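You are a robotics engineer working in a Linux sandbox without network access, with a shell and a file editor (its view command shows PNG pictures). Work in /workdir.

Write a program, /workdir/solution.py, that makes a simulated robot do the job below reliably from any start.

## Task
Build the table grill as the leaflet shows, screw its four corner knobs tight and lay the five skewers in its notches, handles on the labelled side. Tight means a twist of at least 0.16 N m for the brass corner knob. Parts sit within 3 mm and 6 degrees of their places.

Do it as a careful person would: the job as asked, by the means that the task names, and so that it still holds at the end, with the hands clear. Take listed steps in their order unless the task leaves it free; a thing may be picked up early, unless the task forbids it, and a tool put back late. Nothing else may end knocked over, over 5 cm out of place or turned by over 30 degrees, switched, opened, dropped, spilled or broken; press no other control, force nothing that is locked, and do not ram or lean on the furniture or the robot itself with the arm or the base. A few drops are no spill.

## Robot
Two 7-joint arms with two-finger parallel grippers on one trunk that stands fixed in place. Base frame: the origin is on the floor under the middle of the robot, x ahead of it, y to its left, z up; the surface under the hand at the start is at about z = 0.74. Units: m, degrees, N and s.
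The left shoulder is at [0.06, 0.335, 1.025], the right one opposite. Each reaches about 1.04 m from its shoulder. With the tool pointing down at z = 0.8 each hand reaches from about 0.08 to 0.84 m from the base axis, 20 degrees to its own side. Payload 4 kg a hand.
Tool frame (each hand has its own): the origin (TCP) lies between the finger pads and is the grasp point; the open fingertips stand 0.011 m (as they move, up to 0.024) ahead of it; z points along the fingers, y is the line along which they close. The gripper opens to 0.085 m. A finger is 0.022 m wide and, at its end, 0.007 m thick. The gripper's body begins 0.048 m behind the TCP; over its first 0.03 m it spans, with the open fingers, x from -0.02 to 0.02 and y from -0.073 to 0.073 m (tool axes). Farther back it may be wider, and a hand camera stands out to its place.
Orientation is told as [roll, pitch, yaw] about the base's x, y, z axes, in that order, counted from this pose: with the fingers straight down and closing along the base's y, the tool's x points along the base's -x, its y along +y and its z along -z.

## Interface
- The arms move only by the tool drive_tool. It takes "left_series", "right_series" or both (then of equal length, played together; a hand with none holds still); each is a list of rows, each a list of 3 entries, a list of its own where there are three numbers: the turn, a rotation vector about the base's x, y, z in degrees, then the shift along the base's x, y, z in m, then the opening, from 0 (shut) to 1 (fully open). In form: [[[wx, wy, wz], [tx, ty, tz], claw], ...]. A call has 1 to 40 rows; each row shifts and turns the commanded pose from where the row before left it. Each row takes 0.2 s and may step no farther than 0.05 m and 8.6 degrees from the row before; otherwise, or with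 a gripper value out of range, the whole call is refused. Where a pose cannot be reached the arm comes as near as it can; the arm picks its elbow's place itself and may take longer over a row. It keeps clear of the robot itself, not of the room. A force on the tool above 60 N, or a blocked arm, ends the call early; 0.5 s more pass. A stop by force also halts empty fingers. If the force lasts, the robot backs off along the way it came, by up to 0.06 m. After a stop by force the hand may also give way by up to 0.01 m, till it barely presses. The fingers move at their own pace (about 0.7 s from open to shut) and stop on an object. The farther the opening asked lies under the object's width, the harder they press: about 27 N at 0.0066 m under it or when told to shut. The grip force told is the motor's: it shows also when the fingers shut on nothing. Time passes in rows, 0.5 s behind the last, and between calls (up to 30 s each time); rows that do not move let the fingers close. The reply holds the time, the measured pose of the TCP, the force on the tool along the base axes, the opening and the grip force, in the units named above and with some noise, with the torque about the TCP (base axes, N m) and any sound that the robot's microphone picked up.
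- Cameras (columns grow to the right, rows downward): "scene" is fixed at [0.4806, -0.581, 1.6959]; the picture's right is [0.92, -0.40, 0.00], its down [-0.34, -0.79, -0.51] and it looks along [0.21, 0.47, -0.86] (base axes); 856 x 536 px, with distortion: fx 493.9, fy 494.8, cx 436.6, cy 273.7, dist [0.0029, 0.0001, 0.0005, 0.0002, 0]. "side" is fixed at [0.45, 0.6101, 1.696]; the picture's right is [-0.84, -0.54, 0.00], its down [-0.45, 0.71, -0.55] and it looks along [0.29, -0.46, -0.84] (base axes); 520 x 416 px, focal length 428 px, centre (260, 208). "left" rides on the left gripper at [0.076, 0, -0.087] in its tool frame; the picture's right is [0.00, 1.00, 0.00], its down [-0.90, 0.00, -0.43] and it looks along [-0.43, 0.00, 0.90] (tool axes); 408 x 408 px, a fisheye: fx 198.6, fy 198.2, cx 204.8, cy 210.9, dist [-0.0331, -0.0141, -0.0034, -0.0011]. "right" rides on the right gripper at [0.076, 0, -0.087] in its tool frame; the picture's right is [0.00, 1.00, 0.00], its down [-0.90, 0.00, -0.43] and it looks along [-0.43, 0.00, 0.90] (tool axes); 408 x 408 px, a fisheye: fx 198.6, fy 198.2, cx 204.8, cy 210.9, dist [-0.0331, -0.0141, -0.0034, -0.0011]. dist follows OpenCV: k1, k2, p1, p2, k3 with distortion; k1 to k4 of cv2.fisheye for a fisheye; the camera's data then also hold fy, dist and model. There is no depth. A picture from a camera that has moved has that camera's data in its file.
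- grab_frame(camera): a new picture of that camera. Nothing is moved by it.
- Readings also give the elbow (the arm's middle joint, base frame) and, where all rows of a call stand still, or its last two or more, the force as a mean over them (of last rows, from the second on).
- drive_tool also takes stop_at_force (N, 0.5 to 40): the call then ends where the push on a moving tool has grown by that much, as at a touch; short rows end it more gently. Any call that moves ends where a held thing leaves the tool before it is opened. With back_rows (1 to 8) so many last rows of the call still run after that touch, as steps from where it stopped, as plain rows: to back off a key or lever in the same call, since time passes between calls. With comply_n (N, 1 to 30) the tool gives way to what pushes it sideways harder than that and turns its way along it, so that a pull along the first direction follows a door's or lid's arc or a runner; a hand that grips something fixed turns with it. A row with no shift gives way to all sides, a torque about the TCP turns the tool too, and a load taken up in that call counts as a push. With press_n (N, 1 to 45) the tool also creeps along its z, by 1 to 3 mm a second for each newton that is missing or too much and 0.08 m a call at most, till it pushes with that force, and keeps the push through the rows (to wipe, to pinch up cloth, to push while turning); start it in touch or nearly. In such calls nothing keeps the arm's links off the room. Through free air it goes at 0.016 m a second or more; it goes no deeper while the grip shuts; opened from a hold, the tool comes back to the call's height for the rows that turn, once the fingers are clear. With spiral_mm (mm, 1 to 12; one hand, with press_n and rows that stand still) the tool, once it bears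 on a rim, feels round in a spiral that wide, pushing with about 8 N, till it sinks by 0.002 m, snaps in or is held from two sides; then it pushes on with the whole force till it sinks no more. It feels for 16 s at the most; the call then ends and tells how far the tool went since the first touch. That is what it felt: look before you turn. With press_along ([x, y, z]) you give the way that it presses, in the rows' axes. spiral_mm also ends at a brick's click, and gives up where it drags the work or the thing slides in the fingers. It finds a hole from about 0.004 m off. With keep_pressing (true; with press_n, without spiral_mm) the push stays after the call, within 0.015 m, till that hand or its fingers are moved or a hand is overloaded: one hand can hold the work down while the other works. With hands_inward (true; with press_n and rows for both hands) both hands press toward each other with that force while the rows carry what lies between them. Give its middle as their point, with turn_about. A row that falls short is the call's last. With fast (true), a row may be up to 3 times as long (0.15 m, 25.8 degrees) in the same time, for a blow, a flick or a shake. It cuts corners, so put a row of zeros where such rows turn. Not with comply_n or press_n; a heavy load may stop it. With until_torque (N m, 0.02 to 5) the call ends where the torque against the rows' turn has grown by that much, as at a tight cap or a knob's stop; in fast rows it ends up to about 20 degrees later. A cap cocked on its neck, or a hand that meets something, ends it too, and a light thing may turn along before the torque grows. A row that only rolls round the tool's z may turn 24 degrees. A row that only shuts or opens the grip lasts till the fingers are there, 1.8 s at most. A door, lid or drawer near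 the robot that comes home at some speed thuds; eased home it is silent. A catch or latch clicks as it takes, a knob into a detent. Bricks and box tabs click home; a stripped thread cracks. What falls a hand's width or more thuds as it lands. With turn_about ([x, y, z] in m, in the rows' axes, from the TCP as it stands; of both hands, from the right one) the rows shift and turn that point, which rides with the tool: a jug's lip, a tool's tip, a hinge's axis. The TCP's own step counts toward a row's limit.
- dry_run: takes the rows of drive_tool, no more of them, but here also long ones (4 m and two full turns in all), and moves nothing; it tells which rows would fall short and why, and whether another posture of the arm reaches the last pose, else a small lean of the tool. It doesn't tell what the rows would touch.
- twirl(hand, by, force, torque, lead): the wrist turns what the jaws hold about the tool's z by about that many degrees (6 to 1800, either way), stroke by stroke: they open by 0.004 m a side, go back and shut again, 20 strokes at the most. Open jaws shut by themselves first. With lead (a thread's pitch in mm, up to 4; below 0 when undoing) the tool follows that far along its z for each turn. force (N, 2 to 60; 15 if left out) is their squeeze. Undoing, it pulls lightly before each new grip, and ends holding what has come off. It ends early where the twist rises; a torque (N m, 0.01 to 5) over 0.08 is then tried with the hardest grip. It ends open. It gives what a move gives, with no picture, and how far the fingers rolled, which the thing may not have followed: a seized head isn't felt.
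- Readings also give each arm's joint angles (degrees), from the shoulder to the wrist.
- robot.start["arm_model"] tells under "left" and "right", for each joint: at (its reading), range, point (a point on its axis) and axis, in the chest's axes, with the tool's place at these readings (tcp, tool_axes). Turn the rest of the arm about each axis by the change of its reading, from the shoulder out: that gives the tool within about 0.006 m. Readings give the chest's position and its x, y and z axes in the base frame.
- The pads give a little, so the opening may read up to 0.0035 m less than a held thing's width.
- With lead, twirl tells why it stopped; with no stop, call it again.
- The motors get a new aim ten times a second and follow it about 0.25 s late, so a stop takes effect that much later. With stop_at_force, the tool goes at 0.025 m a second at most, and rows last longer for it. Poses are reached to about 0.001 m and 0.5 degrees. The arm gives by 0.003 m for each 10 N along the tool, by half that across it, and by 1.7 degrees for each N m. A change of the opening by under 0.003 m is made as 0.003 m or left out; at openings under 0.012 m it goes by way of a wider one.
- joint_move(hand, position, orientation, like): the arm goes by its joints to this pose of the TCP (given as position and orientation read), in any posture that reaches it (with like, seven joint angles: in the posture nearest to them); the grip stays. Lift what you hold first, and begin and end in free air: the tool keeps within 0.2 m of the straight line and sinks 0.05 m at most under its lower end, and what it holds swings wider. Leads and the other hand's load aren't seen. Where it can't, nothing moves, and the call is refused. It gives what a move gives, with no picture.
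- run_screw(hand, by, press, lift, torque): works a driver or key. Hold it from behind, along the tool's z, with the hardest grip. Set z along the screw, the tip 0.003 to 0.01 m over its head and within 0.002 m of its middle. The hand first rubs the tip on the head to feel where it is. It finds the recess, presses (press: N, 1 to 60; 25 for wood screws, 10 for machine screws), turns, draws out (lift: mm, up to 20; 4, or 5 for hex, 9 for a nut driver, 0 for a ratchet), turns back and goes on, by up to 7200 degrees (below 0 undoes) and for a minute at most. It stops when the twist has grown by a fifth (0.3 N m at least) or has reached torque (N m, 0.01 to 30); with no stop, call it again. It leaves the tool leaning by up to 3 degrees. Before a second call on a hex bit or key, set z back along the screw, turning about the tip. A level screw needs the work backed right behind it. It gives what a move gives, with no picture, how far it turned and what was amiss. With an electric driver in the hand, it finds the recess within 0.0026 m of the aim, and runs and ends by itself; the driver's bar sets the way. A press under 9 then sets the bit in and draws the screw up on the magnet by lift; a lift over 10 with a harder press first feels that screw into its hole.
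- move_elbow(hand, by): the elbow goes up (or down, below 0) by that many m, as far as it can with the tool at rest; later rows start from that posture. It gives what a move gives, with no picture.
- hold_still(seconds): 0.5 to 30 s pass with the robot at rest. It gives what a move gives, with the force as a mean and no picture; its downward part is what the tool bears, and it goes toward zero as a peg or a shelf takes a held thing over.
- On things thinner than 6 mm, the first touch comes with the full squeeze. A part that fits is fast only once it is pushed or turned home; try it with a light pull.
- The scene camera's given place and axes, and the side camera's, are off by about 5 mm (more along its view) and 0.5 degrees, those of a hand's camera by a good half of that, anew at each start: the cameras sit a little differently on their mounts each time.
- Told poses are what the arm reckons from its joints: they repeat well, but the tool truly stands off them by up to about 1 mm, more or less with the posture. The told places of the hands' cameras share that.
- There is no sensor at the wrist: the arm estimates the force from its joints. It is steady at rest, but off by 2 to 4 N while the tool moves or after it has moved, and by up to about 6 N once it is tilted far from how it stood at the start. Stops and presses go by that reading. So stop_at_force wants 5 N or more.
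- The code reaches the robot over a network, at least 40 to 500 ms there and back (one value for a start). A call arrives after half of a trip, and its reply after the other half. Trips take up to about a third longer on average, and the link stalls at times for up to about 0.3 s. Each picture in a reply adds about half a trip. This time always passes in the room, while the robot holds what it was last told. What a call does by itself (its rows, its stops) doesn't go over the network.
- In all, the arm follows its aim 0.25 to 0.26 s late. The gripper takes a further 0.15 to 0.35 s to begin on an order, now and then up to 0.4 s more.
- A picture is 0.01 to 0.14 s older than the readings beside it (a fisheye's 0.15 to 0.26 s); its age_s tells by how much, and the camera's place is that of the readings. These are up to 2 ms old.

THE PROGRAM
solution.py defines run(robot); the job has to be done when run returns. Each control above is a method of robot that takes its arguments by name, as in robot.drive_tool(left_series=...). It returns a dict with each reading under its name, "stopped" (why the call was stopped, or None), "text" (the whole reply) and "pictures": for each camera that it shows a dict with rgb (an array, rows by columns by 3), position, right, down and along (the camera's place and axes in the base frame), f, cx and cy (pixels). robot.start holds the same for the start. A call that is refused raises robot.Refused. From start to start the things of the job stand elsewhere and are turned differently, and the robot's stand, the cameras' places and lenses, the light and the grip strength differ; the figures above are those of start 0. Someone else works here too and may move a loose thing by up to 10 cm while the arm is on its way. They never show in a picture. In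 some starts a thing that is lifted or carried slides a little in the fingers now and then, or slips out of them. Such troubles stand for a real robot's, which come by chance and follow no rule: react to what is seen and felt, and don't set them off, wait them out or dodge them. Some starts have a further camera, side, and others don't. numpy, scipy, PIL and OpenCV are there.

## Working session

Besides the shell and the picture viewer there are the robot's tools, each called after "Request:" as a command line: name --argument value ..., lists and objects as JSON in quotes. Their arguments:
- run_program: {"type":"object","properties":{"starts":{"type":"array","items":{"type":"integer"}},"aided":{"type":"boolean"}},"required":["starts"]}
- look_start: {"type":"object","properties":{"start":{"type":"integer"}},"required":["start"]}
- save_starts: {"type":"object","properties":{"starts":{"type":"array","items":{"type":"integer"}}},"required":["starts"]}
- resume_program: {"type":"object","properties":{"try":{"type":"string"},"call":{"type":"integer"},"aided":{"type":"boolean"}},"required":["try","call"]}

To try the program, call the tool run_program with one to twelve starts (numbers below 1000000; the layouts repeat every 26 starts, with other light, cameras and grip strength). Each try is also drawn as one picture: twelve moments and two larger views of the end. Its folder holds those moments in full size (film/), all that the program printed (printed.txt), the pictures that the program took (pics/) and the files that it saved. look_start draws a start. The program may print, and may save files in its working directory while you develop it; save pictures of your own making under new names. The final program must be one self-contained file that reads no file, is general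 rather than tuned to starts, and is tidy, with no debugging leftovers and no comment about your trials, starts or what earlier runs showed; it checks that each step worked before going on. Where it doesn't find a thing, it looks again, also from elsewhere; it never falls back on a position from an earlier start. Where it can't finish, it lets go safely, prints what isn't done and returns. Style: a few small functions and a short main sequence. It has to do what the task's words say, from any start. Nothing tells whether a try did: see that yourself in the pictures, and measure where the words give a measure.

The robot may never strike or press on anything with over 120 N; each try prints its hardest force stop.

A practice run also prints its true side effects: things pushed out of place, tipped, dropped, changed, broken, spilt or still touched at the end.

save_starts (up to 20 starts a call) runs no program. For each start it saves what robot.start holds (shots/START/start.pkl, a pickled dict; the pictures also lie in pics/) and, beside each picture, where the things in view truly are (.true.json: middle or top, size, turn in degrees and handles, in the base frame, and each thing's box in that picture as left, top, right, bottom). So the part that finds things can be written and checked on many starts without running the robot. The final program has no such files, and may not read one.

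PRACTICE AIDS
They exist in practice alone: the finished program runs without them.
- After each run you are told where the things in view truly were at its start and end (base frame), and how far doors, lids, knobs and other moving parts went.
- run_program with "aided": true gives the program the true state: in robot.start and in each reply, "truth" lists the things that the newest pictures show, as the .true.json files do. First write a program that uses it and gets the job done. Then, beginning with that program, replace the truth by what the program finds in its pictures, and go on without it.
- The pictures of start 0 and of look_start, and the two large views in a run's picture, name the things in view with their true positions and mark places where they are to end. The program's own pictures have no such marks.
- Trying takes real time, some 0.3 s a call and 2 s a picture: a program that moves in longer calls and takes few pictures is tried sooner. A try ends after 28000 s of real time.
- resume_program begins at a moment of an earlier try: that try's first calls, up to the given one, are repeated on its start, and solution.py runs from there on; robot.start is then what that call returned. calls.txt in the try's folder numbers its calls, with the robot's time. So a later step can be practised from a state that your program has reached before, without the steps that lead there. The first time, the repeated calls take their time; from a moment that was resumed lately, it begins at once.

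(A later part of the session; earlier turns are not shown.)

Request:
run_program --starts '[130,131,132,133,134,135,136,137,138,139,140,141]' --aided true

```text
start 130: the program ran to its end; ended at 827 s after 415 calls; force stops 0; side effects: none; picture: runs/031_start130/film.png
truly, at the start (base frame, m): notched grill wall middle [0.67, 0.245, 0.778], turned 0.0 degrees; grill end wall middle [0.562, 0.093, 0.761], turned -115.0 degrees; cast charcoal grate middle [0.62, 0.429, 0.754], turned 28.0 degrees; notched grill wall middle [0.67, 0.297, 0.778], turned 0.0 degrees; grill end wall middle [0.546, -0.06, 0.761], turned 114.0 degrees; cast charcoal grate middle [0.928, 0.384, 0.754], turned 109.0 degrees; dark-handled skewer middle [0.7, -0.177, 0.76], turned -90.0 degrees; dark-handled skewer middle [0.7, -0.221, 0.76], turned -90.0 degrees; dark-handled skewer middle [0.7, -0.265, 0.76], turned -90.0 degrees; dark-handled skewer middle [0.7, -0.309, 0.76], turned -90.0 degrees; dark-handled skewer middle [0.656, -0.418, 0.745], turned -70.0 degrees; brass corner knob middle [0.492, -0.363, 0.752], turned -129.0 degrees; brass corner knob middle [0.54, -0.207, 0.752], turned -166.0 degrees; brass corner knob middle [0.877, -0.113, 0.752], turned -56.0 degrees; brass corner knob middle [0.542, -0.335, 0.752], turned -87.0 degrees; table grill pan middle [0.705, 0.035, 0.801], turned -90.0 degrees
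truly, at the end (base frame, m): notched grill wall middle [0.77, 0.034, 0.815], turned -90.0 degrees; grill end wall middle [0.705, 0.179, 0.815], turned -180.0 degrees; cast charcoal grate middle [0.705, -0.027, 0.788], turned 90.0 degrees; notched grill wall middle [0.64, 0.035, 0.815], turned -90.0 degrees; grill end wall middle [0.705, -0.109, 0.815], turned 0.0 degrees; cast charcoal grate middle [0.705, 0.095, 0.788], turned 89.0 degrees; dark-handled skewer middle [0.7, -0.177, 0.76], turned -90.0 degrees; dark-handled skewer middle [0.7, -0.221, 0.76], turned -90.0 degrees; dark-handled skewer middle [0.7, -0.265, 0.76], turned -90.0 degrees; dark-handled skewer middle [0.7, -0.309, 0.76], turned -90.0 degrees; dark-handled skewer middle [0.656, -0.418, 0.745], turned -70.0 degrees; brass corner knob middle [0.492, -0.363, 0.752], turned -129.0 degrees; brass corner knob middle [0.54, -0.207, 0.752], turned -166.0 degrees; brass corner knob middle [0.877, -0.113, 0.752], turned -56.0 degrees; brass corner knob middle [0.542, -0.335, 0.752], turned -87.0 degrees
While fitting long wall 2: the long wall has slipped from the hand.
While fitting end wall 2: the end wall has slipped from the hand.
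While fitting end wall 2: there is no way to move the end wall.
While fitting end wall 2: there is no way to move the end wall.
The grill is built, its knobs are tight and the skewers lie in it.

start 131: the program ran to its end; ended at 654 s after 282 calls; force stops 0; side effects: none; picture: runs/031_start131/film.png
truly, at the start (base frame, m): notched grill wall middle [0.67, 0.195, 0.778], turned 0.0 degrees; grill end wall middle [0.541, 0.065, 0.778], turned -90.0 degrees; cast charcoal grate middle [0.591, 0.38, 0.754], turned -10.0 degrees; notched grill wall middle [0.67, 0.247, 0.778], turned 0.0 degrees; grill end wall middle [0.525, -0.186, 0.747], turned 86.0 degrees; cast charcoal grate middle [0.751, 0.37, 0.754], turned -163.0 degrees; dark-handled skewer middle [0.7, -0.227, 0.76], turned -90.0 degrees; dark-handled skewer middle [0.7, -0.271, 0.76], turned -90.0 degrees; dark-handled skewer middle [0.7, -0.315, 0.76], turned -90.0 degrees; dark-handled skewer middle [0.7, -0.359, 0.76], turned -90.0 degrees; dark-handled skewer middle [0.763, -0.48, 0.745], turned 128.0 degrees; brass corner knob middle [0.586, -0.106, 0.752], turned -139.0 degrees; brass corner knob middle [0.581, -0.166, 0.752], turned -54.0 degrees; brass corner knob middle [0.515, -0.343, 0.752], turned 164.0 degrees; brass corner knob middle [0.565, -0.49, 0.752], turned 97.0 degrees; table grill pan middle [0.705, -0.015, 0.801], turned -90.0 degrees
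truly, at the end (base frame, m): notched grill wall middle [0.665, 0.154, 0.753], turned 0.0 degrees; grill end wall middle [0.551, 0.506, 0.747], turned -151.0 degrees; cast charcoal grate middle [0.705, 0.045, 0.788], turned -90.0 degrees; notched grill wall middle [0.77, -0.015, 0.815], turned 90.0 degrees; grill end wall middle [0.525, -0.186, 0.747], turned 86.0 degrees; cast charcoal grate middle [0.705, -0.077, 0.788], turned -90.0 degrees; dark-handled skewer middle [0.7, -0.227, 0.76], turned -90.0 degrees; dark-handled skewer middle [0.7, -0.271, 0.76], turned -90.0 degrees; dark-handled skewer middle [0.7, -0.315, 0.76], turned -90.0 degrees; dark-handled skewer middle [0.7, -0.359, 0.76], turned -90.0 degrees; dark-handled skewer middle [0.763, -0.48, 0.745], turned 128.0 degrees; brass corner knob middle [0.586, -0.106, 0.752], turned -139.0 degrees; brass corner knob middle [0.581, -0.166, 0.752], turned -54.0 degrees; brass corner knob middle [0.515, -0.343, 0.752], turned 164.0 degrees; brass corner knob middle [0.565, -0.49, 0.752], turned 97.0 degrees
While fitting long wall 1: the long wall has slipped from the hand.
While fitting long wall 1: there is no way to move the long wall.
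While fitting long wall 1: there is no way to move the long wall.
While fitting long wall 1: there is no way to move the long wall.
While fitting long wall 2: there is no way to move the long wall.
While fitting long wall 2: there is no way to move the long wall.
While fitting long wall 2: there is no way to move the long wall.
While fitting long wall 2: there is no way to move the long wall.
While fitting long wall 2: there is no way to move the long wall.
While fitting long wall 2: there is no way to move the long wall.
While fitting long wall 2: there is no way to move the long wall.
While fitting long wall 2: there is no way to move the long wall.
While fitting long wall 2: there is no way to move the long wall.
While fitting long wall 2: there is no way to move the long wall.
While fitting long wall 2: there is no way to move the long wall.
While fitting long wall 2: there is no way to move the long wall.
Not done: fitting long wall 2, fitting end wall 1, fitting end wall 2.

start 132: the program ran to its end; ended at 589 s after 258 calls; force stops 1, the hardest at 67 N; side effects: mg wall1 is still touched; picture: runs/031_start132/film.png
truly, at the start (base frame, m): notched grill wall middle [0.67, 0.145, 0.778], turned 0.0 degrees; grill end wall middle [0.541, 0.015, 0.778], turned -90.0 degrees; cast charcoal grate middle [0.6, 0.364, 0.754], turned 173.0 degrees; notched grill wall middle [0.67, 0.197, 0.778], turned 0.0 degrees; grill end wall middle [0.541, -0.145, 0.778], turned -90.0 degrees; cast charcoal grate middle [0.761, 0.347, 0.754], turned -106.0 degrees; dark-handled skewer middle [0.749, -0.244, 0.745], turned -6.0 degrees; dark-handled skewer middle [0.491, -0.149, 0.745], turned 6.0 degrees; dark-handled skewer middle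 [0.7, -0.365, 0.76], turned -90.0 degrees; dark-handled skewer middle [0.7, -0.409, 0.76], turned -90.0 degrees; dark-handled skewer middle [0.719, -0.454, 0.76], turned 95.0 degrees; brass corner knob middle [0.597, 0.013, 0.752], turned 146.0 degrees; brass corner knob middle [0.713, -0.575, 0.752], turned -4.0 degrees; brass corner knob middle [0.542, -0.269, 0.752], turned 176.0 degrees; brass corner knob middle [0.561, -0.527, 0.752], turned -172.0 degrees; table grill pan middle [0.705, -0.065, 0.801], turned -90.0 degrees
truly, at the end (base frame, m): notched grill wall middle [0.667, 0.178, 0.761], turned 0.0 degrees; grill end wall middle [0.541, 0.015, 0.778], turned -90.0 degrees; cast charcoal grate middle [0.705, -0.005, 0.788], turned 90.0 degrees; notched grill wall middle [0.445, -0.51, 0.94], turned 0.0 degrees; grill end wall middle [0.541, -0.145, 0.778], turned -90.0 degrees; cast charcoal grate middle [0.706, -0.127, 0.788], turned -90.0 degrees; dark-handled skewer middle [0.749, -0.244, 0.745], turned -6.0 degrees; dark-handled skewer middle [0.491, -0.149, 0.745], turned 6.0 degrees; dark-handled skewer middle [0.7, -0.365, 0.76], turned -90.0 degrees; dark-handled skewer middle [0.7, -0.409, 0.76], turned -90.0 degrees; dark-handled skewer middle [0.719, -0.454, 0.76], turned 95.0 degrees; brass corner knob middle [0.597, 0.013, 0.752], turned 146.0 degrees; brass corner knob middle [0.713, -0.575, 0.752], turned -4.0 degrees; brass corner knob middle [0.542, -0.269, 0.752], turned 176.0 degrees; brass corner knob middle [0.561, -0.527, 0.752], turned -172.0 degrees
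While fitting long wall 1: the long wall has slipped from the hand.
While fitting long wall 1: there is no way to move the long wall.
While fitting long wall 1: there is no way to move the long wall.
While fitting long wall 1: there is no way to move the long wall.
While fitting long wall 1: the fingers met something on the way to the long wall.
While fitting long wall 1: the fingers met something on the way to the long wall.
While fitting long wall 1: the long wall lies otherwise than it seemed.
While fitting long wall 1: the long wall lies otherwise than it seemed.
While fitting long wall 1: the long wall has slipped from the hand.
While fitting long wall 1: the left hand struck something: stopped in row 15 (left hand): the force on the tool passed its limit at 67 N (the readings are from after the stop); the commanded pose is now the measured one.
While fitting long wall 1: there is no way to move the long wall.
While fitting long wall 1: the long wall is not where it was.
Not done: fitting long wall 1, fitting long wall 2, fitting end wall 1, fitting end wall 2.

start 133: the program ran to its end; ended at 1171 s after 614 calls; force stops 0; side effects: none; picture: runs/031_start133/film.png
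truly, at the start (base frame, m): notched grill wall middle [0.67, 0.345, 0.778], turned 0.0 degrees; grill end wall middle [0.534, 0.228, 0.761], turned 109.0 degrees; cast charcoal grate middle [0.618, 0.592, 0.754], turned -160.0 degrees; notched grill wall middle [0.67, 0.397, 0.778], turned 0.0 degrees; grill end wall middle [0.566, 0.08, 0.761], turned -100.0 degrees; cast charcoal grate middle [0.914, 0.481, 0.754], turned -8.0 degrees; dark-handled skewer middle [0.758, -0.062, 0.758], turned 86.0 degrees; dark-handled skewer middle [0.7, -0.121, 0.76], turned -90.0 degrees; dark-handled skewer middle [0.7, -0.165, 0.76], turned -90.0 degrees; dark-handled skewer middle [0.7, -0.209, 0.76], turned -90.0 degrees; dark-handled skewer middle [0.725, -0.331, 0.745], turned -66.0 degrees; brass corner knob middle [0.562, -0.028, 0.752], turned 58.0 degrees; brass corner knob middle [0.552, -0.392, 0.752], turned 104.0 degrees; brass corner knob middle [0.515, 0.08, 0.752], turned 131.0 degrees; brass corner knob middle [0.565, -0.275, 0.752], turned -153.0 degrees; table grill pan middle [0.705, 0.135, 0.801], turned -90.0 degrees
truly, at the end (base frame, m): notched grill wall middle [0.77, 0.135, 0.815], turned -90.0 degrees; grill end wall middle [0.704, 0.279, 0.815], turned 180.0 degrees; cast charcoal grate middle [0.704, 0.074, 0.788], turned 90.0 degrees; notched grill wall middle [0.639, 0.136, 0.815], turned -90.0 degrees; grill end wall middle [0.704, -0.009, 0.815], turned 0.0 degrees; cast charcoal grate middle [0.706, 0.196, 0.788], turned 90.0 degrees; dark-handled skewer middle [0.683, 0.047, 0.842], turned -90.0 degrees; dark-handled skewer middle [0.684, 0.224, 0.842], turned -90.0 degrees; dark-handled skewer middle [0.683, 0.18, 0.842], turned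 -90.0 degrees; dark-handled skewer middle [0.684, 0.136, 0.842], turned -90.0 degrees; dark-handled skewer middle [0.684, 0.091, 0.842], turned -90.0 degrees; brass corner knob middle [0.562, -0.028, 0.752], turned 58.0 degrees; brass corner knob middle [0.552, -0.392, 0.752], turned 104.0 degrees; brass corner knob middle [0.515, 0.08, 0.752], turned 131.0 degrees; brass corner knob middle [0.565, -0.275, 0.752], turned -153.0 degrees
While fitting grate 1: the grate is not where it was.
While fitting skewer 1: the skewer has slipped from the hand.
While fitting skewer 3: the skewer has slipped from the hand.
While fitting skewer 4: the skewer has slipped from the hand.
While fitting skewer 4: the skewer is not where it was.
While fitting skewer 4: the skewer is not where it was.
While fitting skewer 4: the skewer is not where it was.
The grill is built, its knobs are tight and the skewers lie in it.

start 134: the program ran to its end; ended at 555 s after 266 calls; force stops 0; side effects: none; picture: runs/031_start134/film.png
truly, at the start (base frame, m): notched grill wall middle [0.67, 0.245, 0.778], turned 0.0 degrees; grill end wall middle [0.552, 0.082, 0.761], turned 142.0 degrees; cast charcoal grate middle [0.583, 0.407, 0.754], turned 95.0 degrees; notched grill wall middle [0.67, 0.297, 0.778], turned 0.0 degrees; grill end wall middle [0.541, -0.045, 0.778], turned -90.0 degrees; cast charcoal grate middle [0.921, 0.434, 0.754], turned -91.0 degrees; dark-handled skewer middle [0.7, -0.177, 0.76], turned -90.0 degrees; dark-handled skewer middle [0.7, -0.221, 0.76], turned -90.0 degrees; dark-handled skewer middle [0.7, -0.265, 0.76], turned -90.0 degrees; dark-handled skewer middle [0.7, -0.309, 0.76], turned -90.0 degrees; dark-handled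 skewer middle [0.7, -0.353, 0.76], turned -90.0 degrees; brass corner knob middle [0.737, -0.129, 0.752], turned 79.0 degrees; brass corner knob middle [0.878, -0.289, 0.752], turned -9.0 degrees; brass corner knob middle [0.649, -0.406, 0.752], turned 110.0 degrees; brass corner knob middle [0.537, -0.256, 0.752], turned 6.0 degrees
truly, at the end (base frame, m): notched grill wall middle [0.663, 0.209, 0.753], turned 2.0 degrees; grill end wall middle [0.552, 0.082, 0.761], turned 142.0 degrees; cast charcoal grate middle [0.705, -0.026, 0.788], turned 90.0 degrees; notched grill wall middle [0.769, 0.036, 0.815], turned -90.0 degrees; grill end wall middle [0.541, -0.045, 0.778], turned -90.0 degrees; cast charcoal grate middle [0.706, 0.096, 0.788], turned -90.0 degrees; dark-handled skewer middle [0.7, -0.177, 0.76], turned -90.0 degrees; dark-handled skewer middle [0.7, -0.221, 0.76], turned -90.0 degrees; dark-handled skewer middle [0.7, -0.265, 0.76], turned -90.0 degrees; dark-handled skewer middle [0.7, -0.309, 0.76], turned -90.0 degrees; dark-handled skewer middle [0.7, -0.353, 0.76], turned -90.0 degrees; brass corner knob middle [0.737, -0.129, 0.752], turned 79.0 degrees; brass corner knob middle [0.878, -0.289, 0.752], turned -9.0 degrees; brass corner knob middle [0.649, -0.406, 0.752], turned 110.0 degrees; brass corner knob middle [0.537, -0.256, 0.752], turned 6.0 degrees
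While fitting long wall 1: the long wall has slipped from the hand.
While fitting long wall 1: there is no way to move the long wall.
While fitting long wall 1: there is no way to move the long wall.
While fitting long wall 1: there is no way to move the long wall.
While fitting long wall 2: there is no way to move the long wall.
While fitting long wall 2: there is no way to move the long wall.
While fitting long wall 2: there is no way to move the long wall.
While fitting long wall 2: there is no way to move the long wall.
While fitting long wall 2: there is no way to move the long wall.
While fitting long wall 2: there is no way to move the long wall.
While fitting long wall 2: there is no way to move the long wall.
While fitting long wall 2: there is no way to move the long wall.
While fitting long wall 2: there is no way to move the long wall.
While fitting long wall 2: there is no way to move the long wall.
While fitting long wall 2: there is no way to move the long wall.
While fitting long wall 2: there is no way to move the long wall.
Not done: fitting long wall 2, fitting end wall 1, fitting end wall 2.

start 135: the program ran to its end; ended at 1086 s after 630 calls; force stops 0; side effects: none; picture: runs/031_start135/film.png
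truly, at the start (base frame, m): notched grill wall middle [0.672, 0.245, 0.778], turned 0.0 degrees; grill end wall middle [0.515, 0.269, 0.747], turned 88.0 degrees; cast charcoal grate middle [0.647, 0.43, 0.754], turned -66.0 degrees; notched grill wall middle [0.67, 0.297, 0.778], turned 0.0 degrees; grill end wall middle [0.544, 0.051, 0.761], turned 77.0 degrees; cast charcoal grate middle [0.837, 0.453, 0.754], turned -1.0 degrees; dark-handled skewer middle [0.7, -0.177, 0.76], turned -90.0 degrees; dark-handled skewer middle [0.7, -0.221, 0.76], turned -90.0 degrees; dark-handled skewer middle [0.7, -0.265, 0.76], turned -90.0 degrees; dark-handled skewer middle [0.647, -0.426, 0.745], turned -86.0 degrees; dark-handled skewer middle [0.726, -0.338, 0.76], turned 108.0 degrees; brass corner knob middle [0.587, -0.065, 0.752], turned -2.0 degrees; brass corner knob middle [0.519, -0.074, 0.752], turned -13.0 degrees; brass corner knob middle [0.53, -0.129, 0.752], turned 53.0 degrees; brass corner knob middle [0.511, -0.34, 0.752], turned 157.0 degrees; table grill pan middle [0.705, 0.035, 0.801], turned -90.0 degrees
truly, at the end (base frame, m): notched grill wall middle [0.77, 0.035, 0.815], turned -90.0 degrees; grill end wall middle [0.706, 0.178, 0.815], turned -180.0 degrees; cast charcoal grate middle [0.705, -0.026, 0.788], turned -90.0 degrees; notched grill wall middle [0.64, 0.035, 0.815], turned -90.0 degrees; grill end wall middle [0.705, -0.109, 0.815], turned 0.0 degrees; cast charcoal grate middle [0.705, 0.095, 0.788], turned -90.0 degrees; dark-handled skewer middle [0.683, 0.035, 0.842], turned -90.0 degrees; dark-handled skewer middle [0.685, 0.123, 0.842], turned -90.0 degrees; dark-handled skewer middle [0.685, 0.08, 0.842], turned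 0.0 degrees; dark-handled skewer middle [0.685, -0.009, 0.842], turned -90.0 degrees; dark-handled skewer middle [0.685, -0.053, 0.842], turned -90.0 degrees; brass corner knob middle [0.587, -0.065, 0.752], turned -2.0 degrees; brass corner knob middle [0.519, -0.074, 0.752], turned -13.0 degrees; brass corner knob middle [0.53, -0.129, 0.752], turned 53.0 degrees; brass corner knob middle [0.511, -0.34, 0.752], turned 157.0 degrees
While fitting skewer 1: the skewer has slipped from the hand.
While fitting skewer 1: the skewer is not where it was.
While fitting skewer 2: the skewer has slipped from the hand.
While fitting skewer 3: the skewer has slipped from the hand.
The grill is built, its knobs are tight and the skewers lie in it.

start 136: the program ran to its end; ended at 679 s after 267 calls; force stops 0; side effects: none; picture: runs/031_start136/film.png
truly, at the start (base frame, m): notched grill wall middle [0.67, 0.195, 0.778], turned 0.0 degrees; grill end wall middle [0.541, 0.065, 0.778], turned -90.0 degrees; cast charcoal grate middle [0.647, 0.358, 0.754], turned 15.0 degrees; notched grill wall middle [0.67, 0.247, 0.778], turned 0.0 degrees; grill end wall middle [0.549, -0.117, 0.751], turned -89.0 degrees; cast charcoal grate middle [0.923, 0.339, 0.754], turned 160.0 degrees; dark-handled skewer middle [0.828, -0.07, 0.745], turned 174.0 degrees; dark-handled skewer middle [0.676, -0.447, 0.745], turned -91.0 degrees; dark-handled skewer middle [0.7, -0.315, 0.76], turned -90.0 degrees; dark-handled skewer middle [0.7, -0.359, 0.76], turned -90.0 degrees; dark-handled skewer middle [0.7, -0.403, 0.76], turned -90.0 degrees; brass corner knob middle [0.517, -0.312, 0.752], turned -109.0 degrees; brass corner knob middle [0.546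, -0.373, 0.752], turned 139.0 degrees; brass corner knob middle [0.652, -0.509, 0.752], turned -42.0 degrees; brass corner knob middle [0.535, -0.245, 0.752], turned 51.0 degrees; table grill pan middle [0.705, -0.015, 0.801], turned -90.0 degrees
truly, at the end (base frame, m): notched grill wall middle [0.675, 0.22, 0.782], turned 0.0 degrees; grill end wall middle [0.541, 0.065, 0.778], turned -90.0 degrees; cast charcoal grate middle [0.706, -0.076, 0.788], turned 90.0 degrees; notched grill wall middle [0.67, 0.248, 0.778], turned 0.0 degrees; grill end wall middle [0.549, -0.117, 0.751], turned -89.0 degrees; cast charcoal grate middle [0.705, 0.045, 0.788], turned 90.0 degrees; dark-handled skewer middle [0.828, -0.07, 0.745], turned 174.0 degrees; dark-handled skewer middle [0.676, -0.447, 0.745], turned -91.0 degrees; dark-handled skewer middle [0.7, -0.315, 0.76], turned -90.0 degrees; dark-handled skewer middle [0.7, -0.359, 0.76], turned -90.0 degrees; dark-handled skewer middle [0.7, -0.403, 0.76], turned -90.0 degrees; brass corner knob middle [0.517, -0.312, 0.752], turned -109.0 degrees; brass corner knob middle [0.546, -0.373, 0.752], turned 139.0 degrees; brass corner knob middle [0.652, -0.509, 0.752], turned -42.0 degrees; brass corner knob middle [0.535, -0.245, 0.752], turned 51.0 degrees
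While fitting long wall 1: the long wall has slipped from the hand.
While fitting long wall 1: there is no way to move the long wall.
While fitting long wall 1: there is no way to move the long wall.
While fitting long wall 1: there is no way to move the long wall.
While fitting long wall 1: the fingers met something on the way to the long wall.
While fitting long wall 1: the long wall lies otherwise than it seemed.
While fitting long wall 1: the fingers met something on the way to the long wall.
While fitting long wall 1: the long wall is not where it was.
While fitting long wall 1: the fingers met something on the way to the long wall.
While fitting long wall 1: the fingers met something on the way to the long wall.
While fitting long wall 1: the fingers met something on the way to the long wall.
While fitting long wall 1: the fingers met something on the way to the long wall.
Not done: fitting long wall 1, fitting long wall 2, fitting end wall 1, fitting end wall 2.

start 137: the program ran to its end; ended at 1388 s after 694 calls; force stops 0; side effects: none; picture: runs/031_start137/film.png
truly, at the start (base frame, m): notched grill wall middle [0.72, 0.195, 0.778], turned 0.0 degrees; grill end wall middle [0.61, 0.108, 0.761], turned 82.0 degrees; cast charcoal grate middle [0.607, 0.421, 0.754], turned -153.0 degrees; notched grill wall middle [0.72, 0.247, 0.778], turned 0.0 degrees; grill end wall middle [0.61, -0.134, 0.751], turned 88.0 degrees; cast charcoal grate middle [0.83, 0.354, 0.754], turned 45.0 degrees; dark-handled skewer middle [0.75, -0.227, 0.76], turned -90.0 degrees; dark-handled skewer middle [0.75, -0.271, 0.76], turned -90.0 degrees; dark-handled skewer middle [0.75, -0.315, 0.76], turned -90.0 degrees; dark-handled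 skewer middle [0.75, -0.359, 0.76], turned -90.0 degrees; dark-handled skewer middle [0.75, -0.403, 0.76], turned -90.0 degrees; brass corner knob middle [0.836, -0.538, 0.752], turned -64.0 degrees; brass corner knob middle [0.605, -0.459, 0.752], turned -110.0 degrees; brass corner knob middle [0.679, -0.459, 0.752], turned -40.0 degrees; brass corner knob middle [0.581, -0.289, 0.752], turned -123.0 degrees
truly, at the end (base frame, m): notched grill wall middle [0.818, -0.012, 0.815], turned -88.0 degrees; grill end wall middle [0.759, -0.159, 0.815], turned 2.0 degrees; cast charcoal grate middle [0.752, 0.045, 0.788], turned -88.0 degrees; notched grill wall middle [0.688, -0.017, 0.815], turned -88.0 degrees; grill end wall middle [0.749, 0.129, 0.815], turned -178.0 degrees; cast charcoal grate middle [0.757, -0.077, 0.788], turned 92.0 degrees; dark-handled skewer middle [0.735, -0.06, 0.842], turned -88.0 degrees; dark-handled skewer middle [0.736, -0.104, 0.842], turned -87.0 degrees; dark-handled skewer middle [0.732, -0.015, 0.842], turned -87.0 degrees; dark-handled skewer middle [0.73, 0.072, 0.842], turned -88.0 degrees; dark-handled skewer middle [0.731, 0.028, 0.842], turned -88.0 degrees; brass corner knob middle [0.836, -0.538, 0.752], turned -64.0 degrees; brass corner knob middle [0.605, -0.459, 0.752], turned -110.0 degrees; brass corner knob middle [0.679, -0.459, 0.752], turned -40.0 degrees; brass corner knob middle [0.581, -0.289, 0.752], turned -123.0 degrees
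While fitting skewer 1: the skewer has slipped from the hand.
While fitting skewer 1: the skewer has slipped from the hand.
While fitting skewer 1: the skewer has slipped from the hand.
While fitting skewer 1: the skewer is not where it was.
The grill is built, its knobs are tight and the skewers lie in it.

start 138: the program ran to its end; ended at 822 s after 392 calls; force stops 0; side effects: none; picture: runs/031_start138/film.png
truly, at the start (base frame, m): notched grill wall middle [0.67, 0.245, 0.778], turned 0.0 degrees; grill end wall middle [0.541, 0.115, 0.778], turned -90.0 degrees; cast charcoal grate middle [0.597, 0.444, 0.754], turned 53.0 degrees; notched grill wall middle [0.67, 0.297, 0.778], turned 0.0 degrees; grill end wall middle [0.555, -0.05, 0.761], turned -94.0 degrees; cast charcoal grate middle [0.908, 0.381, 0.754], turned 26.0 degrees; dark-handled skewer middle [0.7, -0.177, 0.76], turned -90.0 degrees; dark-handled skewer middle [0.7, -0.221, 0.76], turned -90.0 degrees; dark-handled skewer middle [0.703, -0.141, 0.745], turned 92.0 degrees; dark-handled skewer middle [0.74, -0.295, 0.76], turned 83.0 degrees; dark-handled skewer middle [0.7, -0.353, 0.76], turned -90.0 degrees; brass corner knob middle [0.511, -0.309, 0.752], turned 21.0 degrees; brass corner knob middle [0.543, -0.15, 0.752], turned -63.0 degrees; brass corner knob middle [0.547, -0.394, 0.752], turned 57.0 degrees; brass corner knob middle [0.685, -0.421, 0.752], turned 48.0 degrees; table grill pan middle [0.705, 0.035, 0.801], turned -90.0 degrees
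truly, at the end (base frame, m): notched grill wall middle [0.64, 0.034, 0.815], turned -90.0 degrees; grill end wall middle [0.705, -0.109, 0.815], turned 0.0 degrees; cast charcoal grate middle [0.705, -0.027, 0.788], turned 90.0 degrees; notched grill wall middle [0.77, 0.035, 0.815], turned -90.0 degrees; grill end wall middle [0.644, 0.397, 0.755], turned -173.0 degrees; cast charcoal grate middle [0.705, 0.096, 0.788], turned -90.0 degrees; dark-handled skewer middle [0.7, -0.177, 0.76], turned -90.0 degrees; dark-handled skewer middle [0.7, -0.221, 0.76], turned -90.0 degrees; dark-handled skewer middle [0.703, -0.141, 0.745], turned 92.0 degrees; dark-handled skewer middle [0.74, -0.295, 0.76], turned 83.0 degrees; dark-handled skewer middle [0.7, -0.353, 0.76], turned -90.0 degrees; brass corner knob middle [0.511, -0.309, 0.752], turned 21.0 degrees; brass corner knob middle [0.543, -0.15, 0.752], turned -63.0 degrees; brass corner knob middle [0.547, -0.394, 0.752], turned 57.0 degrees; brass corner knob middle [0.685, -0.421, 0.752], turned 48.0 degrees
While fitting long wall 1: the long wall has slipped from the hand.
While fitting long wall 1: there is no way to move the long wall.
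While fitting long wall 1: there is no way to move the long wall.
While fitting long wall 1: there is no way to move the long wall.
While fitting end wall 2: the end wall has slipped from the hand.
While fitting end wall 2: there is no way to move the end wall.
While fitting end wall 2: there is no way to move the end wall.
While fitting end wall 2: there is no way to move the end wall.
While fitting end wall 2: there is no way to move the end wall.
While fitting end wall 2: there is no way to move the end wall.
While fitting end wall 2: there is no way to move the end wall.
While fitting end wall 2: there is no way to move the end wall.
While fitting end wall 2: there is no way to move the end wall.
While fitting end wall 2: the fingers met something on the way to the end wall.
While fitting end wall 2: there is no way to move the end wall.
While fitting end wall 2: there is no way to move the end wall.
Not done: fitting end wall 2.

start 139: the program ran to its end; ended at 1041 s after 588 calls; force stops 0; side effects: none; picture: runs/031_start139/film.png
truly, at the start (base frame, m): notched grill wall middle [0.67, 0.245, 0.778], turned 0.0 degrees; grill end wall middle [0.541, 0.115, 0.778], turned -90.0 degrees; cast charcoal grate middle [0.548, 0.471, 0.754], turned -169.0 degrees; notched grill wall middle [0.67, 0.297, 0.778], turned 0.0 degrees; grill end wall middle [0.541, -0.045, 0.778], turned -90.0 degrees; cast charcoal grate middle [0.845, 0.47, 0.754], turned 131.0 degrees; dark-handled skewer middle [0.7, -0.177, 0.76], turned -90.0 degrees; dark-handled skewer middle [0.7, -0.221, 0.76], turned -90.0 degrees; dark-handled skewer middle [0.754, -0.134, 0.745], turned -90.0 degrees; dark-handled skewer middle [0.779, -0.3, 0.761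], turned -74.0 degrees; dark-handled skewer middle [0.705, -0.433, 0.745], turned -65.0 degrees; brass corner knob middle [0.6, 0.13, 0.752], turned 168.0 degrees; brass corner knob middle [0.509, -0.202, 0.752], turned 27.0 degrees; brass corner knob middle [0.523, -0.345, 0.752], turned -53.0 degrees; brass corner knob middle [0.538, -0.419, 0.752], turned -179.0 degrees
truly, at the end (base frame, m): notched grill wall middle [0.77, 0.035, 0.815], turned -90.0 degrees; grill end wall middle [0.705, 0.179, 0.815], turned -180.0 degrees; cast charcoal grate middle [0.706, -0.026, 0.788], turned 90.0 degrees; notched grill wall middle [0.64, 0.036, 0.815], turned -90.0 degrees; grill end wall middle [0.704, -0.109, 0.815], turned 0.0 degrees; cast charcoal grate middle [0.706, 0.096, 0.788], turned 90.0 degrees; dark-handled skewer middle [0.685, -0.009, 0.842], turned -90.0 degrees; dark-handled skewer middle [0.685, 0.08, 0.842], turned -90.0 degrees; dark-handled skewer middle [0.685, 0.123, 0.842], turned -90.0 degrees; dark-handled skewer middle [0.684, 0.035, 0.842], turned 0.0 degrees; dark-handled skewer middle [0.685, -0.052, 0.842], turned -90.0 degrees; brass corner knob middle [0.6, 0.13, 0.752], turned 168.0 degrees; brass corner knob middle [0.509, -0.202, 0.752], turned 27.0 degrees; brass corner knob middle [0.523, -0.345, 0.752], turned -53.0 degrees; brass corner knob middle [0.538, -0.419, 0.752], turned -179.0 degrees
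While fitting grate 1: the skewer has slipped from the hand.
While fitting skewer 2: the skewer has slipped from the hand.
While fitting skewer 2: the skewer is not where it was.
While fitting skewer 3: the skewer has slipped from the hand.
The grill is built, its knobs are tight and the skewers lie in it.

start 140: the program ran to its end; ended at 1152 s after 673 calls; force stops 0; side effects: none; picture: runs/031_start140/film.png
truly, at the start (base frame, m): notched grill wall middle [0.72, 0.145, 0.778], turned 0.0 degrees; grill end wall middle [0.579, 0.024, 0.761], turned 120.0 degrees; cast charcoal grate middle [0.659, 0.425, 0.754], turned 69.0 degrees; notched grill wall middle [0.72, 0.197, 0.778], turned 0.0 degrees; grill end wall middle [0.591, -0.145, 0.778], turned -90.0 degrees; cast charcoal grate middle [0.949, 0.323, 0.754], turned 77.0 degrees; dark-handled skewer middle [0.75, -0.277, 0.76], turned -90.0 degrees; dark-handled skewer middle [0.75, -0.321, 0.76], turned -90.0 degrees; dark-handled skewer middle [0.75, -0.365, 0.76], turned -90.0 degrees; dark-handled skewer middle [0.75, -0.409, 0.76], turned -90.0 degrees; dark-handled skewer middle [0.739, -0.501, 0.747], turned 69.0 degrees; brass corner knob middle [0.587, -0.498, 0.752], turned 108.0 degrees; brass corner knob middle [0.787, -0.229, 0.752], turned -108.0 degrees; brass corner knob middle [0.588, -0.311, 0.752], turned 37.0 degrees; brass corner knob middle [0.57, -0.246, 0.752], turned -16.0 degrees; table grill pan middle [0.755, -0.065, 0.801], turned -90.0 degrees
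truly, at the end (base frame, m): notched grill wall middle [0.816, -0.072, 0.815], turned 89.0 degrees; grill end wall middle [0.754, 0.073, 0.815], turned 179.0 degrees; cast charcoal grate middle [0.753, -0.011, 0.788], turned 89.0 degrees; notched grill wall middle [0.686, -0.069, 0.815], turned -91.0 degrees; grill end wall middle [0.75, -0.214, 0.815], turned -1.0 degrees; cast charcoal grate middle [0.751, -0.132, 0.788], turned 89.0 degrees; dark-handled skewer middle [0.73, -0.114, 0.842], turned -91.0 degrees; dark-handled skewer middle [0.732, 0.018, 0.842], turned -91.0 degrees; dark-handled skewer middle [0.731, -0.026, 0.842], turned -91.0 degrees; dark-handled skewer middle [0.73, -0.07, 0.842], turned -1.0 degrees; dark-handled skewer middle [0.729, -0.158, 0.842], turned -91.0 degrees; brass corner knob middle [0.587, -0.498, 0.752], turned 108.0 degrees; brass corner knob middle [0.787, -0.229, 0.752], turned -108.0 degrees; brass corner knob middle [0.588, -0.311, 0.752], turned 37.0 degrees; brass corner knob middle [0.57, -0.246, 0.752], turned -16.0 degrees
While fitting grate 1: the left arm stopped short: stopped in row 8 (left hand): the arm was blocked; the commanded pose is now the measured one.
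While fitting grate 1: the left arm stopped short: stopped in row 8 (left hand): the arm was blocked; the commanded pose is now the measured one.
While fitting grate 1: the left arm stopped short: stopped in row 8 (left hand): the arm was blocked; the commanded pose is now the measured one.
While fitting end wall 1: the end wall is not where it was.
While fitting skewer 1: the skewer has slipped from the hand.
While fitting skewer 2: the skewer has slipped from the hand.
While fitting skewer 3: the skewer has slipped from the hand.
The grill is built, its knobs are tight and the skewers lie in it.

start 141: the program ran to its end; ended at 1159 s after 613 calls; force stops 0; side effects: none; picture: runs/031_start141/film.png
truly, at the start (base frame, m): notched grill wall middle [0.67, 0.195, 0.778], turned 0.0 degrees; grill end wall middle [0.541, 0.065, 0.778], turned -90.0 degrees; cast charcoal grate middle [0.607, 0.396, 0.754], turned 178.0 degrees; notched grill wall middle [0.67, 0.247, 0.778], turned 0.0 degrees; grill end wall middle [0.541, -0.095, 0.778], turned -90.0 degrees; cast charcoal grate middle [0.902, 0.42, 0.754], turned 80.0 degrees; dark-handled skewer middle [0.677, -0.201, 0.745], turned 92.0 degrees; dark-handled skewer middle [0.7, -0.271, 0.76], turned -90.0 degrees; dark-handled skewer middle [0.7, -0.315, 0.76], turned -90.0 degrees; dark-handled skewer middle [0.7, -0.359, 0.76], turned -90.0 degrees; dark-handled skewer middle [0.7, -0.403, 0.76], turned -90.0 degrees; brass corner knob middle [0.718, -0.513, 0.752], turned -179.0 degrees; brass corner knob middle [0.595, -0.136, 0.752], turned -173.0 degrees; brass corner knob middle [0.809, -0.463, 0.752], turned 154.0 degrees; brass corner knob middle [0.579, -0.454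, 0.752], turned 129.0 degrees
truly, at the end (base frame, m): notched grill wall middle [0.769, -0.014, 0.815], turned 90.0 degrees; grill end wall middle [0.705, 0.129, 0.815], turned -180.0 degrees; cast charcoal grate middle [0.706, -0.076, 0.788], turned 90.0 degrees; notched grill wall middle [0.64, -0.015, 0.815], turned -90.0 degrees; grill end wall middle [0.706, -0.159, 0.815], turned 0.0 degrees; cast charcoal grate middle [0.705, 0.045, 0.788], turned 90.0 degrees; dark-handled skewer middle [0.684, -0.103, 0.842], turned -90.0 degrees; dark-handled skewer middle [0.684, 0.073, 0.842], turned -90.0 degrees; dark-handled skewer middle [0.684, 0.029, 0.842], turned 91.0 degrees; dark-handled skewer middle [0.685, -0.015, 0.842], turned -90.0 degrees; dark-handled skewer middle [0.684, -0.059, 0.842], turned -90.0 degrees; brass corner knob middle [0.718, -0.513, 0.752], turned -179.0 degrees; brass corner knob middle [0.595, -0.136, 0.752], turned -173.0 degrees; brass corner knob middle [0.809, -0.463, 0.752], turned 154.0 degrees; brass corner knob middle [0.579, -0.454, 0.752], turned 129.0 degrees
While fitting skewer 1: the skewer has slipped from the hand.
While fitting skewer 1: the skewer is not where it was.
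While fitting skewer 1: the skewer is not where it was.
While fitting skewer 2: the skewer has slipped from the hand.
While fitting skewer 2: the skewer has slipped from the hand.
While fitting skewer 2: the skewer is not where it was.
While fitting skewer 2: the skewer has slipped from the hand.
The grill is built, its knobs are tight and the skewers lie in it.
```

```bash
cd /workdir; for s in 130 131 132 134 136 138; do echo == $s; n=$(grep -n "STAGED DROP long" runs/031_start$s/log.txt | head -1 | cut -d: -f1); tail -n +$n runs/031_start$s/log.txt | grep "STAGED\|plan\|found\|drag" | head -5 | cut -c1-135; done; grep -h feet runs/031_start13[05]/log.txt | cut -c1-130 | head -8
```

```text
== 130
 365 c136 p50 STAGED DROP long wall 4 [667. 274. 953.]
 375 c141 p53   found long wall [640. 262. 761.] err [-0.  -0.5  0.4] yaw -0.3 tilt 90.1/90.0
 375 c144 p53 plan long wall left 9.7 False [640. 262. 761.] lean 90 slant 0 [519. 153. 741.]
 389 c147 p55 plan long wall left 10.8 False [640. 261. 760.] lean 90 slant 0 [519. 333. 741.]
 419 c151 p56 plan long wall right 3.2 True [484. 332. 741.] lean 15 slant 58 
== 131
 259 c121 p35 STAGED DROP long wall 1 [671. 194. 921.]
 274 c125 p38   found long wall [666. 154. 754.] err [ 0.7 -0.5  0.5] yaw -0.3 tilt 105.5/105.0
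 291 c132 p41   found long wall [666. 153. 754.] err [ 1.1 -0.5  0.6] yaw -0.4 tilt 105.7/105.0
 308 c138 p44   found long wall [666. 153. 753.] err [ 0.9 -0.8  0.5] yaw -0.4 tilt 105.7/105.0
 325 c144 p47   found long wall [666. 153. 754.] err [ 1.  -0.7  0.8] yaw -0.4 tilt 105.7/105.0
== 132
 267 c115 p36 STAGED DROP long wall 1 [671. 147. 920.]
 282 c120 p39   found long wall [685. 176. 746.] err [ 17.5   5.8 -35.9] yaw -0.1 tilt 62.7/49.0
 296 c125 p42   found long wall [680. 171. 740.] err [ 12.5   1.5 -41.5] yaw -0.1 tilt 50.1/49.0
 310 c130 p45   found long wall [672. 179. 760.] err [  5.4   9.1 -22.4] yaw -0.1 tilt 86.4/49.0
 310 c132 p45 plan long wall left 16.6 False [672. 179. 760.] lean 90 slant 0 [519. 412. 741.]
== 134
 251 c117 p36 STAGED DROP long wall 2 [670. 246. 958.]
 261 c122 p39   found long wall [663. 209. 753.] err [-0.3 -0.1 -0.1] yaw -0.2 tilt 111.2/110.0
 275 c128 p42   found long wall [663. 209. 753.] err [ 0.2  0.1 -0. ] yaw -0.2 tilt 111.1/110.0
 288 c133 p45   found long wall [663. 209. 753.] err [0.1 0.2 0.1] yaw -0.1 tilt 111.1/110.0
 304 c139 p48   found long wall [663. 210. 753.] err [-0.3  0.5  0.1] yaw -0.2 tilt 111.1/110.0
== 136
 295 c116 p36 STAGED DROP long wall 2 [671. 196. 958.]
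 314 c121 p39   found long wall [671. 221. 782.] err [0.5 0.8 0.5] yaw -0.1 tilt 49.1/49.0
 338 c134 p42   found long wall [681. 227. 748.] err [  9.9   6.8 -33.6] yaw 0.0 tilt 69.3/49.0
 352 c138 p45   found long wall [671. 220. 782.] err [0.4 0.3 0.1] yaw 0.0 tilt 48.7/49.0
 376 c150 p48   found long wall [669. 227. 748.] err [ -1.6   6.5 -34. ] yaw 0.1 tilt 71.0/49.0
== 138
 266 c116 p36 STAGED DROP long wall 4 [606. 242. 965.]
 277 c120 p39   found long wall [557. 277. 770.] err [-44.1  -0.5  -0.3] yaw -0.5 tilt 33.0/34.0
 294 c128 p42   found long wall [602. 276. 770.] err [ 0.9 -0.6 -0. ] yaw -0.1 tilt 33.2/34.0
 312 c139 p45   found long wall [600. 288. 737.] err [ -0.8  11.4 -33. ] yaw -0.1 tilt 65.9/34.0
 324 c143 p48   found long wall [594. 278. 772.] err [-6.7  1.   2. ] yaw -1.0 tilt 37.0/34.0
 313 c128 p44   feet [66.5 66.5] [-0.3 -0.2  0.5 -0.1 -0.   0. ] [0.3, 1.6, -0.7]
 490 c163 p69   feet [66.6 66.6] [ 0.2 -0.2  0.6  0.1  0.   0.1] [0.2, 0.0, -2.8]
 567 c173 p81   feet [68.  67.5] [ 0.7  0.9  1.8 -0.1 -0.2  0.1] [-1.5, 0.2, -1.5]
 804 c220 p113   feet [66.6 66.5] [-0.2 -0.   0.5  0.4 -0.   0. ] [-0.8, -0.5, -1.8]
 269 c125 p43   feet [66.8 66.3] [-0.1  0.4  0.6  0.2 -0.1 -0.1] [2.1, 0.9, -0.8]
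 350 c141 p57   feet [66.3 66.7] [ 0.5 -0.5  0.5  0.2  0.1 -0. ] [0.8, 0.5, -0.9]
 424 c153 p69   feet [66.7 67.5] [-0.3  0.6  1.1  0.1  0.4 -0.2] [-0.6, 0.2, -1.7]
 498 c164 p81   feet [66.3 67.2] [-0.4  0.3  0.7  0.1  0.4 -0.7] [-1.0, -0.9, -0.6]
```

```bash
cd /workdir && wc -l src/*.py tmp/final_a.py && grep -c drag runs/031_*/log.txt; diff -r bak_src30 src | head -300
```

```text
   210 src/a_geometry.py
   425 src/b_parts.py
   380 src/c_vision.py
   227 src/d_arms.py
   279 src/e_shop.py
   182 src/f_plan.py
   428 src/g_skills.py
  2038 tmp/final_a.py
  4169 total
runs/031_start130/log.txt:0
runs/031_start131/log.txt:0
runs/031_start132/log.txt:4
runs/031_start133/log.txt:0
runs/031_start134/log.txt:0
runs/031_start135/log.txt:0
runs/031_start136/log.txt:0
runs/031_start137/log.txt:0
runs/031_start138/log.txt:0
runs/031_start139/log.txt:0
runs/031_start140/log.txt:0
runs/031_start141/log.txt:0
diff -r bak_src30/b_parts.py src/b_parts.py
223a224,226
>     def fallen(self, pose):
>         return False
> 
285a289,292
>     def fallen(self, pose):
>         """Whether it lies on a bare face, more flat than upright."""
>         return (pose @ self.same).y[:, 2].min() < -0.7
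> 
323c330,331
<     grasps = slanted_pinches(grasps, (-60, -45, -30, -15, 0, 20, 40, 60)) + Wall.flat_pinches
---
>     corner_pinches = [g for x in (-48, 48) for g in pinches(x, 55, 0.002, (0, 15, 30), 2)]     # these pass by the handle
>     grasps = slanted_pinches(grasps, (-60, -45, -30, -15, 0, 20)) + slanted_pinches(corner_pinches, (40, 60)) + Wall.flat_pinches
373c381
<     colour, spot, spot_size, heights = "handle", (-95, 0, 0), 14, (7, 20, 50, 100)
---
>     colour, spot, spot_size, heights = "handle", (-95, 0, 0), 14, (7, 20, 50, 100, 113)
diff -r bak_src30/e_shop.py src/e_shop.py
62a63,66
>     def clutter(self, thing):
>         """All that stands on the table besides a thing."""
>         return Solids.join([solids_of(self.besides(self.bench, thing)), self.bench.solids[1:]])
> 
diff -r bak_src30/f_plan.py src/f_plan.py
28,29c28
<     kind = thing.kind
<     clutter = Solids.join([solids_of(shop.besides(shop.bench, thing)), shop.bench.solids[1:]])
---
>     kind, clutter = thing.kind, shop.clutter(thing)
60a60,62
>         useful = {arm: np.where(fewest(cost, 24), cost, np.inf) for arm, (cost, _) in self.bring.items()}
>         if kind.fallen(self.thing.pose):     # any hold on its top edge is a step ahead
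>             useful = {arm: np.where(kind.firm, np.minimum(cost, HOPELESS - EASY), np.inf) for arm, (cost, _) in self.bring.items()}
64c66
<             onward = min((efforts(arm, kind, rest, self.solids, True, fewest(cost, 24))[0] + cost).min() for arm, (cost, _) in self.bring.items())
---
>             onward = min((efforts(arm, kind, rest, self.solids, True, cost < np.inf)[0] + cost).min() for arm, cost in useful.items())
124a127,155
> 
> 
> def hemmed_in(shop, thing):
>     """Whether it has fallen over, lies low and close by something else, and offers no good hold; now and then it is let be."""
>     kind, pose = thing.kind, thing.pose
>     if thing.tries % 3 == 0 or not kind.fallen(pose) or (pose @ kind.corners)[:, 2].min() > TABLE + 0.024:
>         return False
>     no_hold = thing.tries > 3 or np.isinf(least_effort(shop, thing, solids_of(shop.besides(thing)), kind.firm))
>     return no_hold and shop.clutter(thing).gaps(pose, kind.hull).min(initial=1) < 0.02
> 
> 
> def plan_drag(shop, wall):
>     """The arm, the pose of its shut fingertips on a fallen wall, and the shift that gives the wall more room, if there is one."""
>     hull, clutter, options = wall.kind.hull, shop.clutter(wall), []
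>     for size, way in itertools.product((0.025, 0.045, 0.07, 0.1), turn(Z, range(0, 360, 15)) @ X):
>         poses, (x, y, _) = wall.pose + np.linspace(0 * X, size * way, 8), shop.bench.pose.inv() @ (wall.middle + size * way)
>         room = min(clutter.gaps(poses[-1], hull).min(initial=1), 0.03)
>         if room > 0.012 and x > -0.2 and abs(y) < 0.57 and not clutter.bar(poses, hull, 0.004):
>             options.append((size / 5 - room, size * way))
>     facing, lean, toward = grid(range(0, 360, 30), (0, 12, 24), range(0, 360, 45)).T
>     tools = hand_down(wall.pose @ (0.022 * Z), facing, lean, toward).back(tip_reach(0))
>     solids = Solids.join([solids_of(shop.besides(wall)), wall.solids[1:]])
>     for _, shift in sorted(options, key=lambda option: option[0])[:8]:
>         costs = {arm: np.maximum(arm.strain(tools + 0.04 * Z), arm.strain(tools + shift)) + lean / 8 for arm in shop.arms}
>         arm = min(costs, key=lambda arm: costs[arm].min())
>         for i in np.argsort(costs[arm])[:40]:
>             way = tools[i] + 0.008 * Z
>             if costs[arm][i] < np.inf and min(solids.clearance([way], hand_balls(0)), clutter.clearance([way + shift], hand_balls(0))) > 0.002:
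>                 return arm, tools[i], shift
diff -r bak_src30/g_skills.py src/g_skills.py
214a215,230
> def drag(shop, wall, arm, tool, shift):
>     """Draws a fallen wall over the table with the fingertips pressed on it, and looks where it has got to."""
>     note(0, 'drag', wall.kind.name, arm.name, (wall.middle * 1000).round(), (shift * 1000).round(), 'lean %.0f' % angle(tool.z, -Z))  #dev
>     wall.tries += 1
>     shop.park(shop.other(arm))
>     arm.opening = 0
>     shop.go(arm, tool + 0.04 * Z)
>     if arm.move(tool + -0.012 * Z, step=0.005, stop_at_force=6):
>         rows = arm.rows(arm.pose[None], 4) + arm.rows(arm.path([arm.pose + shift], 0.004))
>         arm.drive(rows, press_n=14, press_along=[0, 0, -1])
>         note(1, 'dragged', ((arm.pose.p - tool.p) * 1000).round(), arm.read('force'), arm.state['stopped'])  #dev
>     arm.move(arm.pose + 0.05 * Z, step=0.015)
>     shop.forget(wall)
>     shop.search_around(shop.lost.pop() + shift)
> 
> 
315a332,334
>     for thing in loose:
>         if hemmed_in(shop, thing) and (way := plan_drag(shop, thing)):
>             return drag(shop, thing, *way)
323c342,343
<     carry(shop, in_seat or loose, seat)
---
>     astray = [thing for thing in loose if 0 < thing.tries < 4]     # these may lie on the others
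>     carry(shop, in_seat or astray or loose, seat)
```

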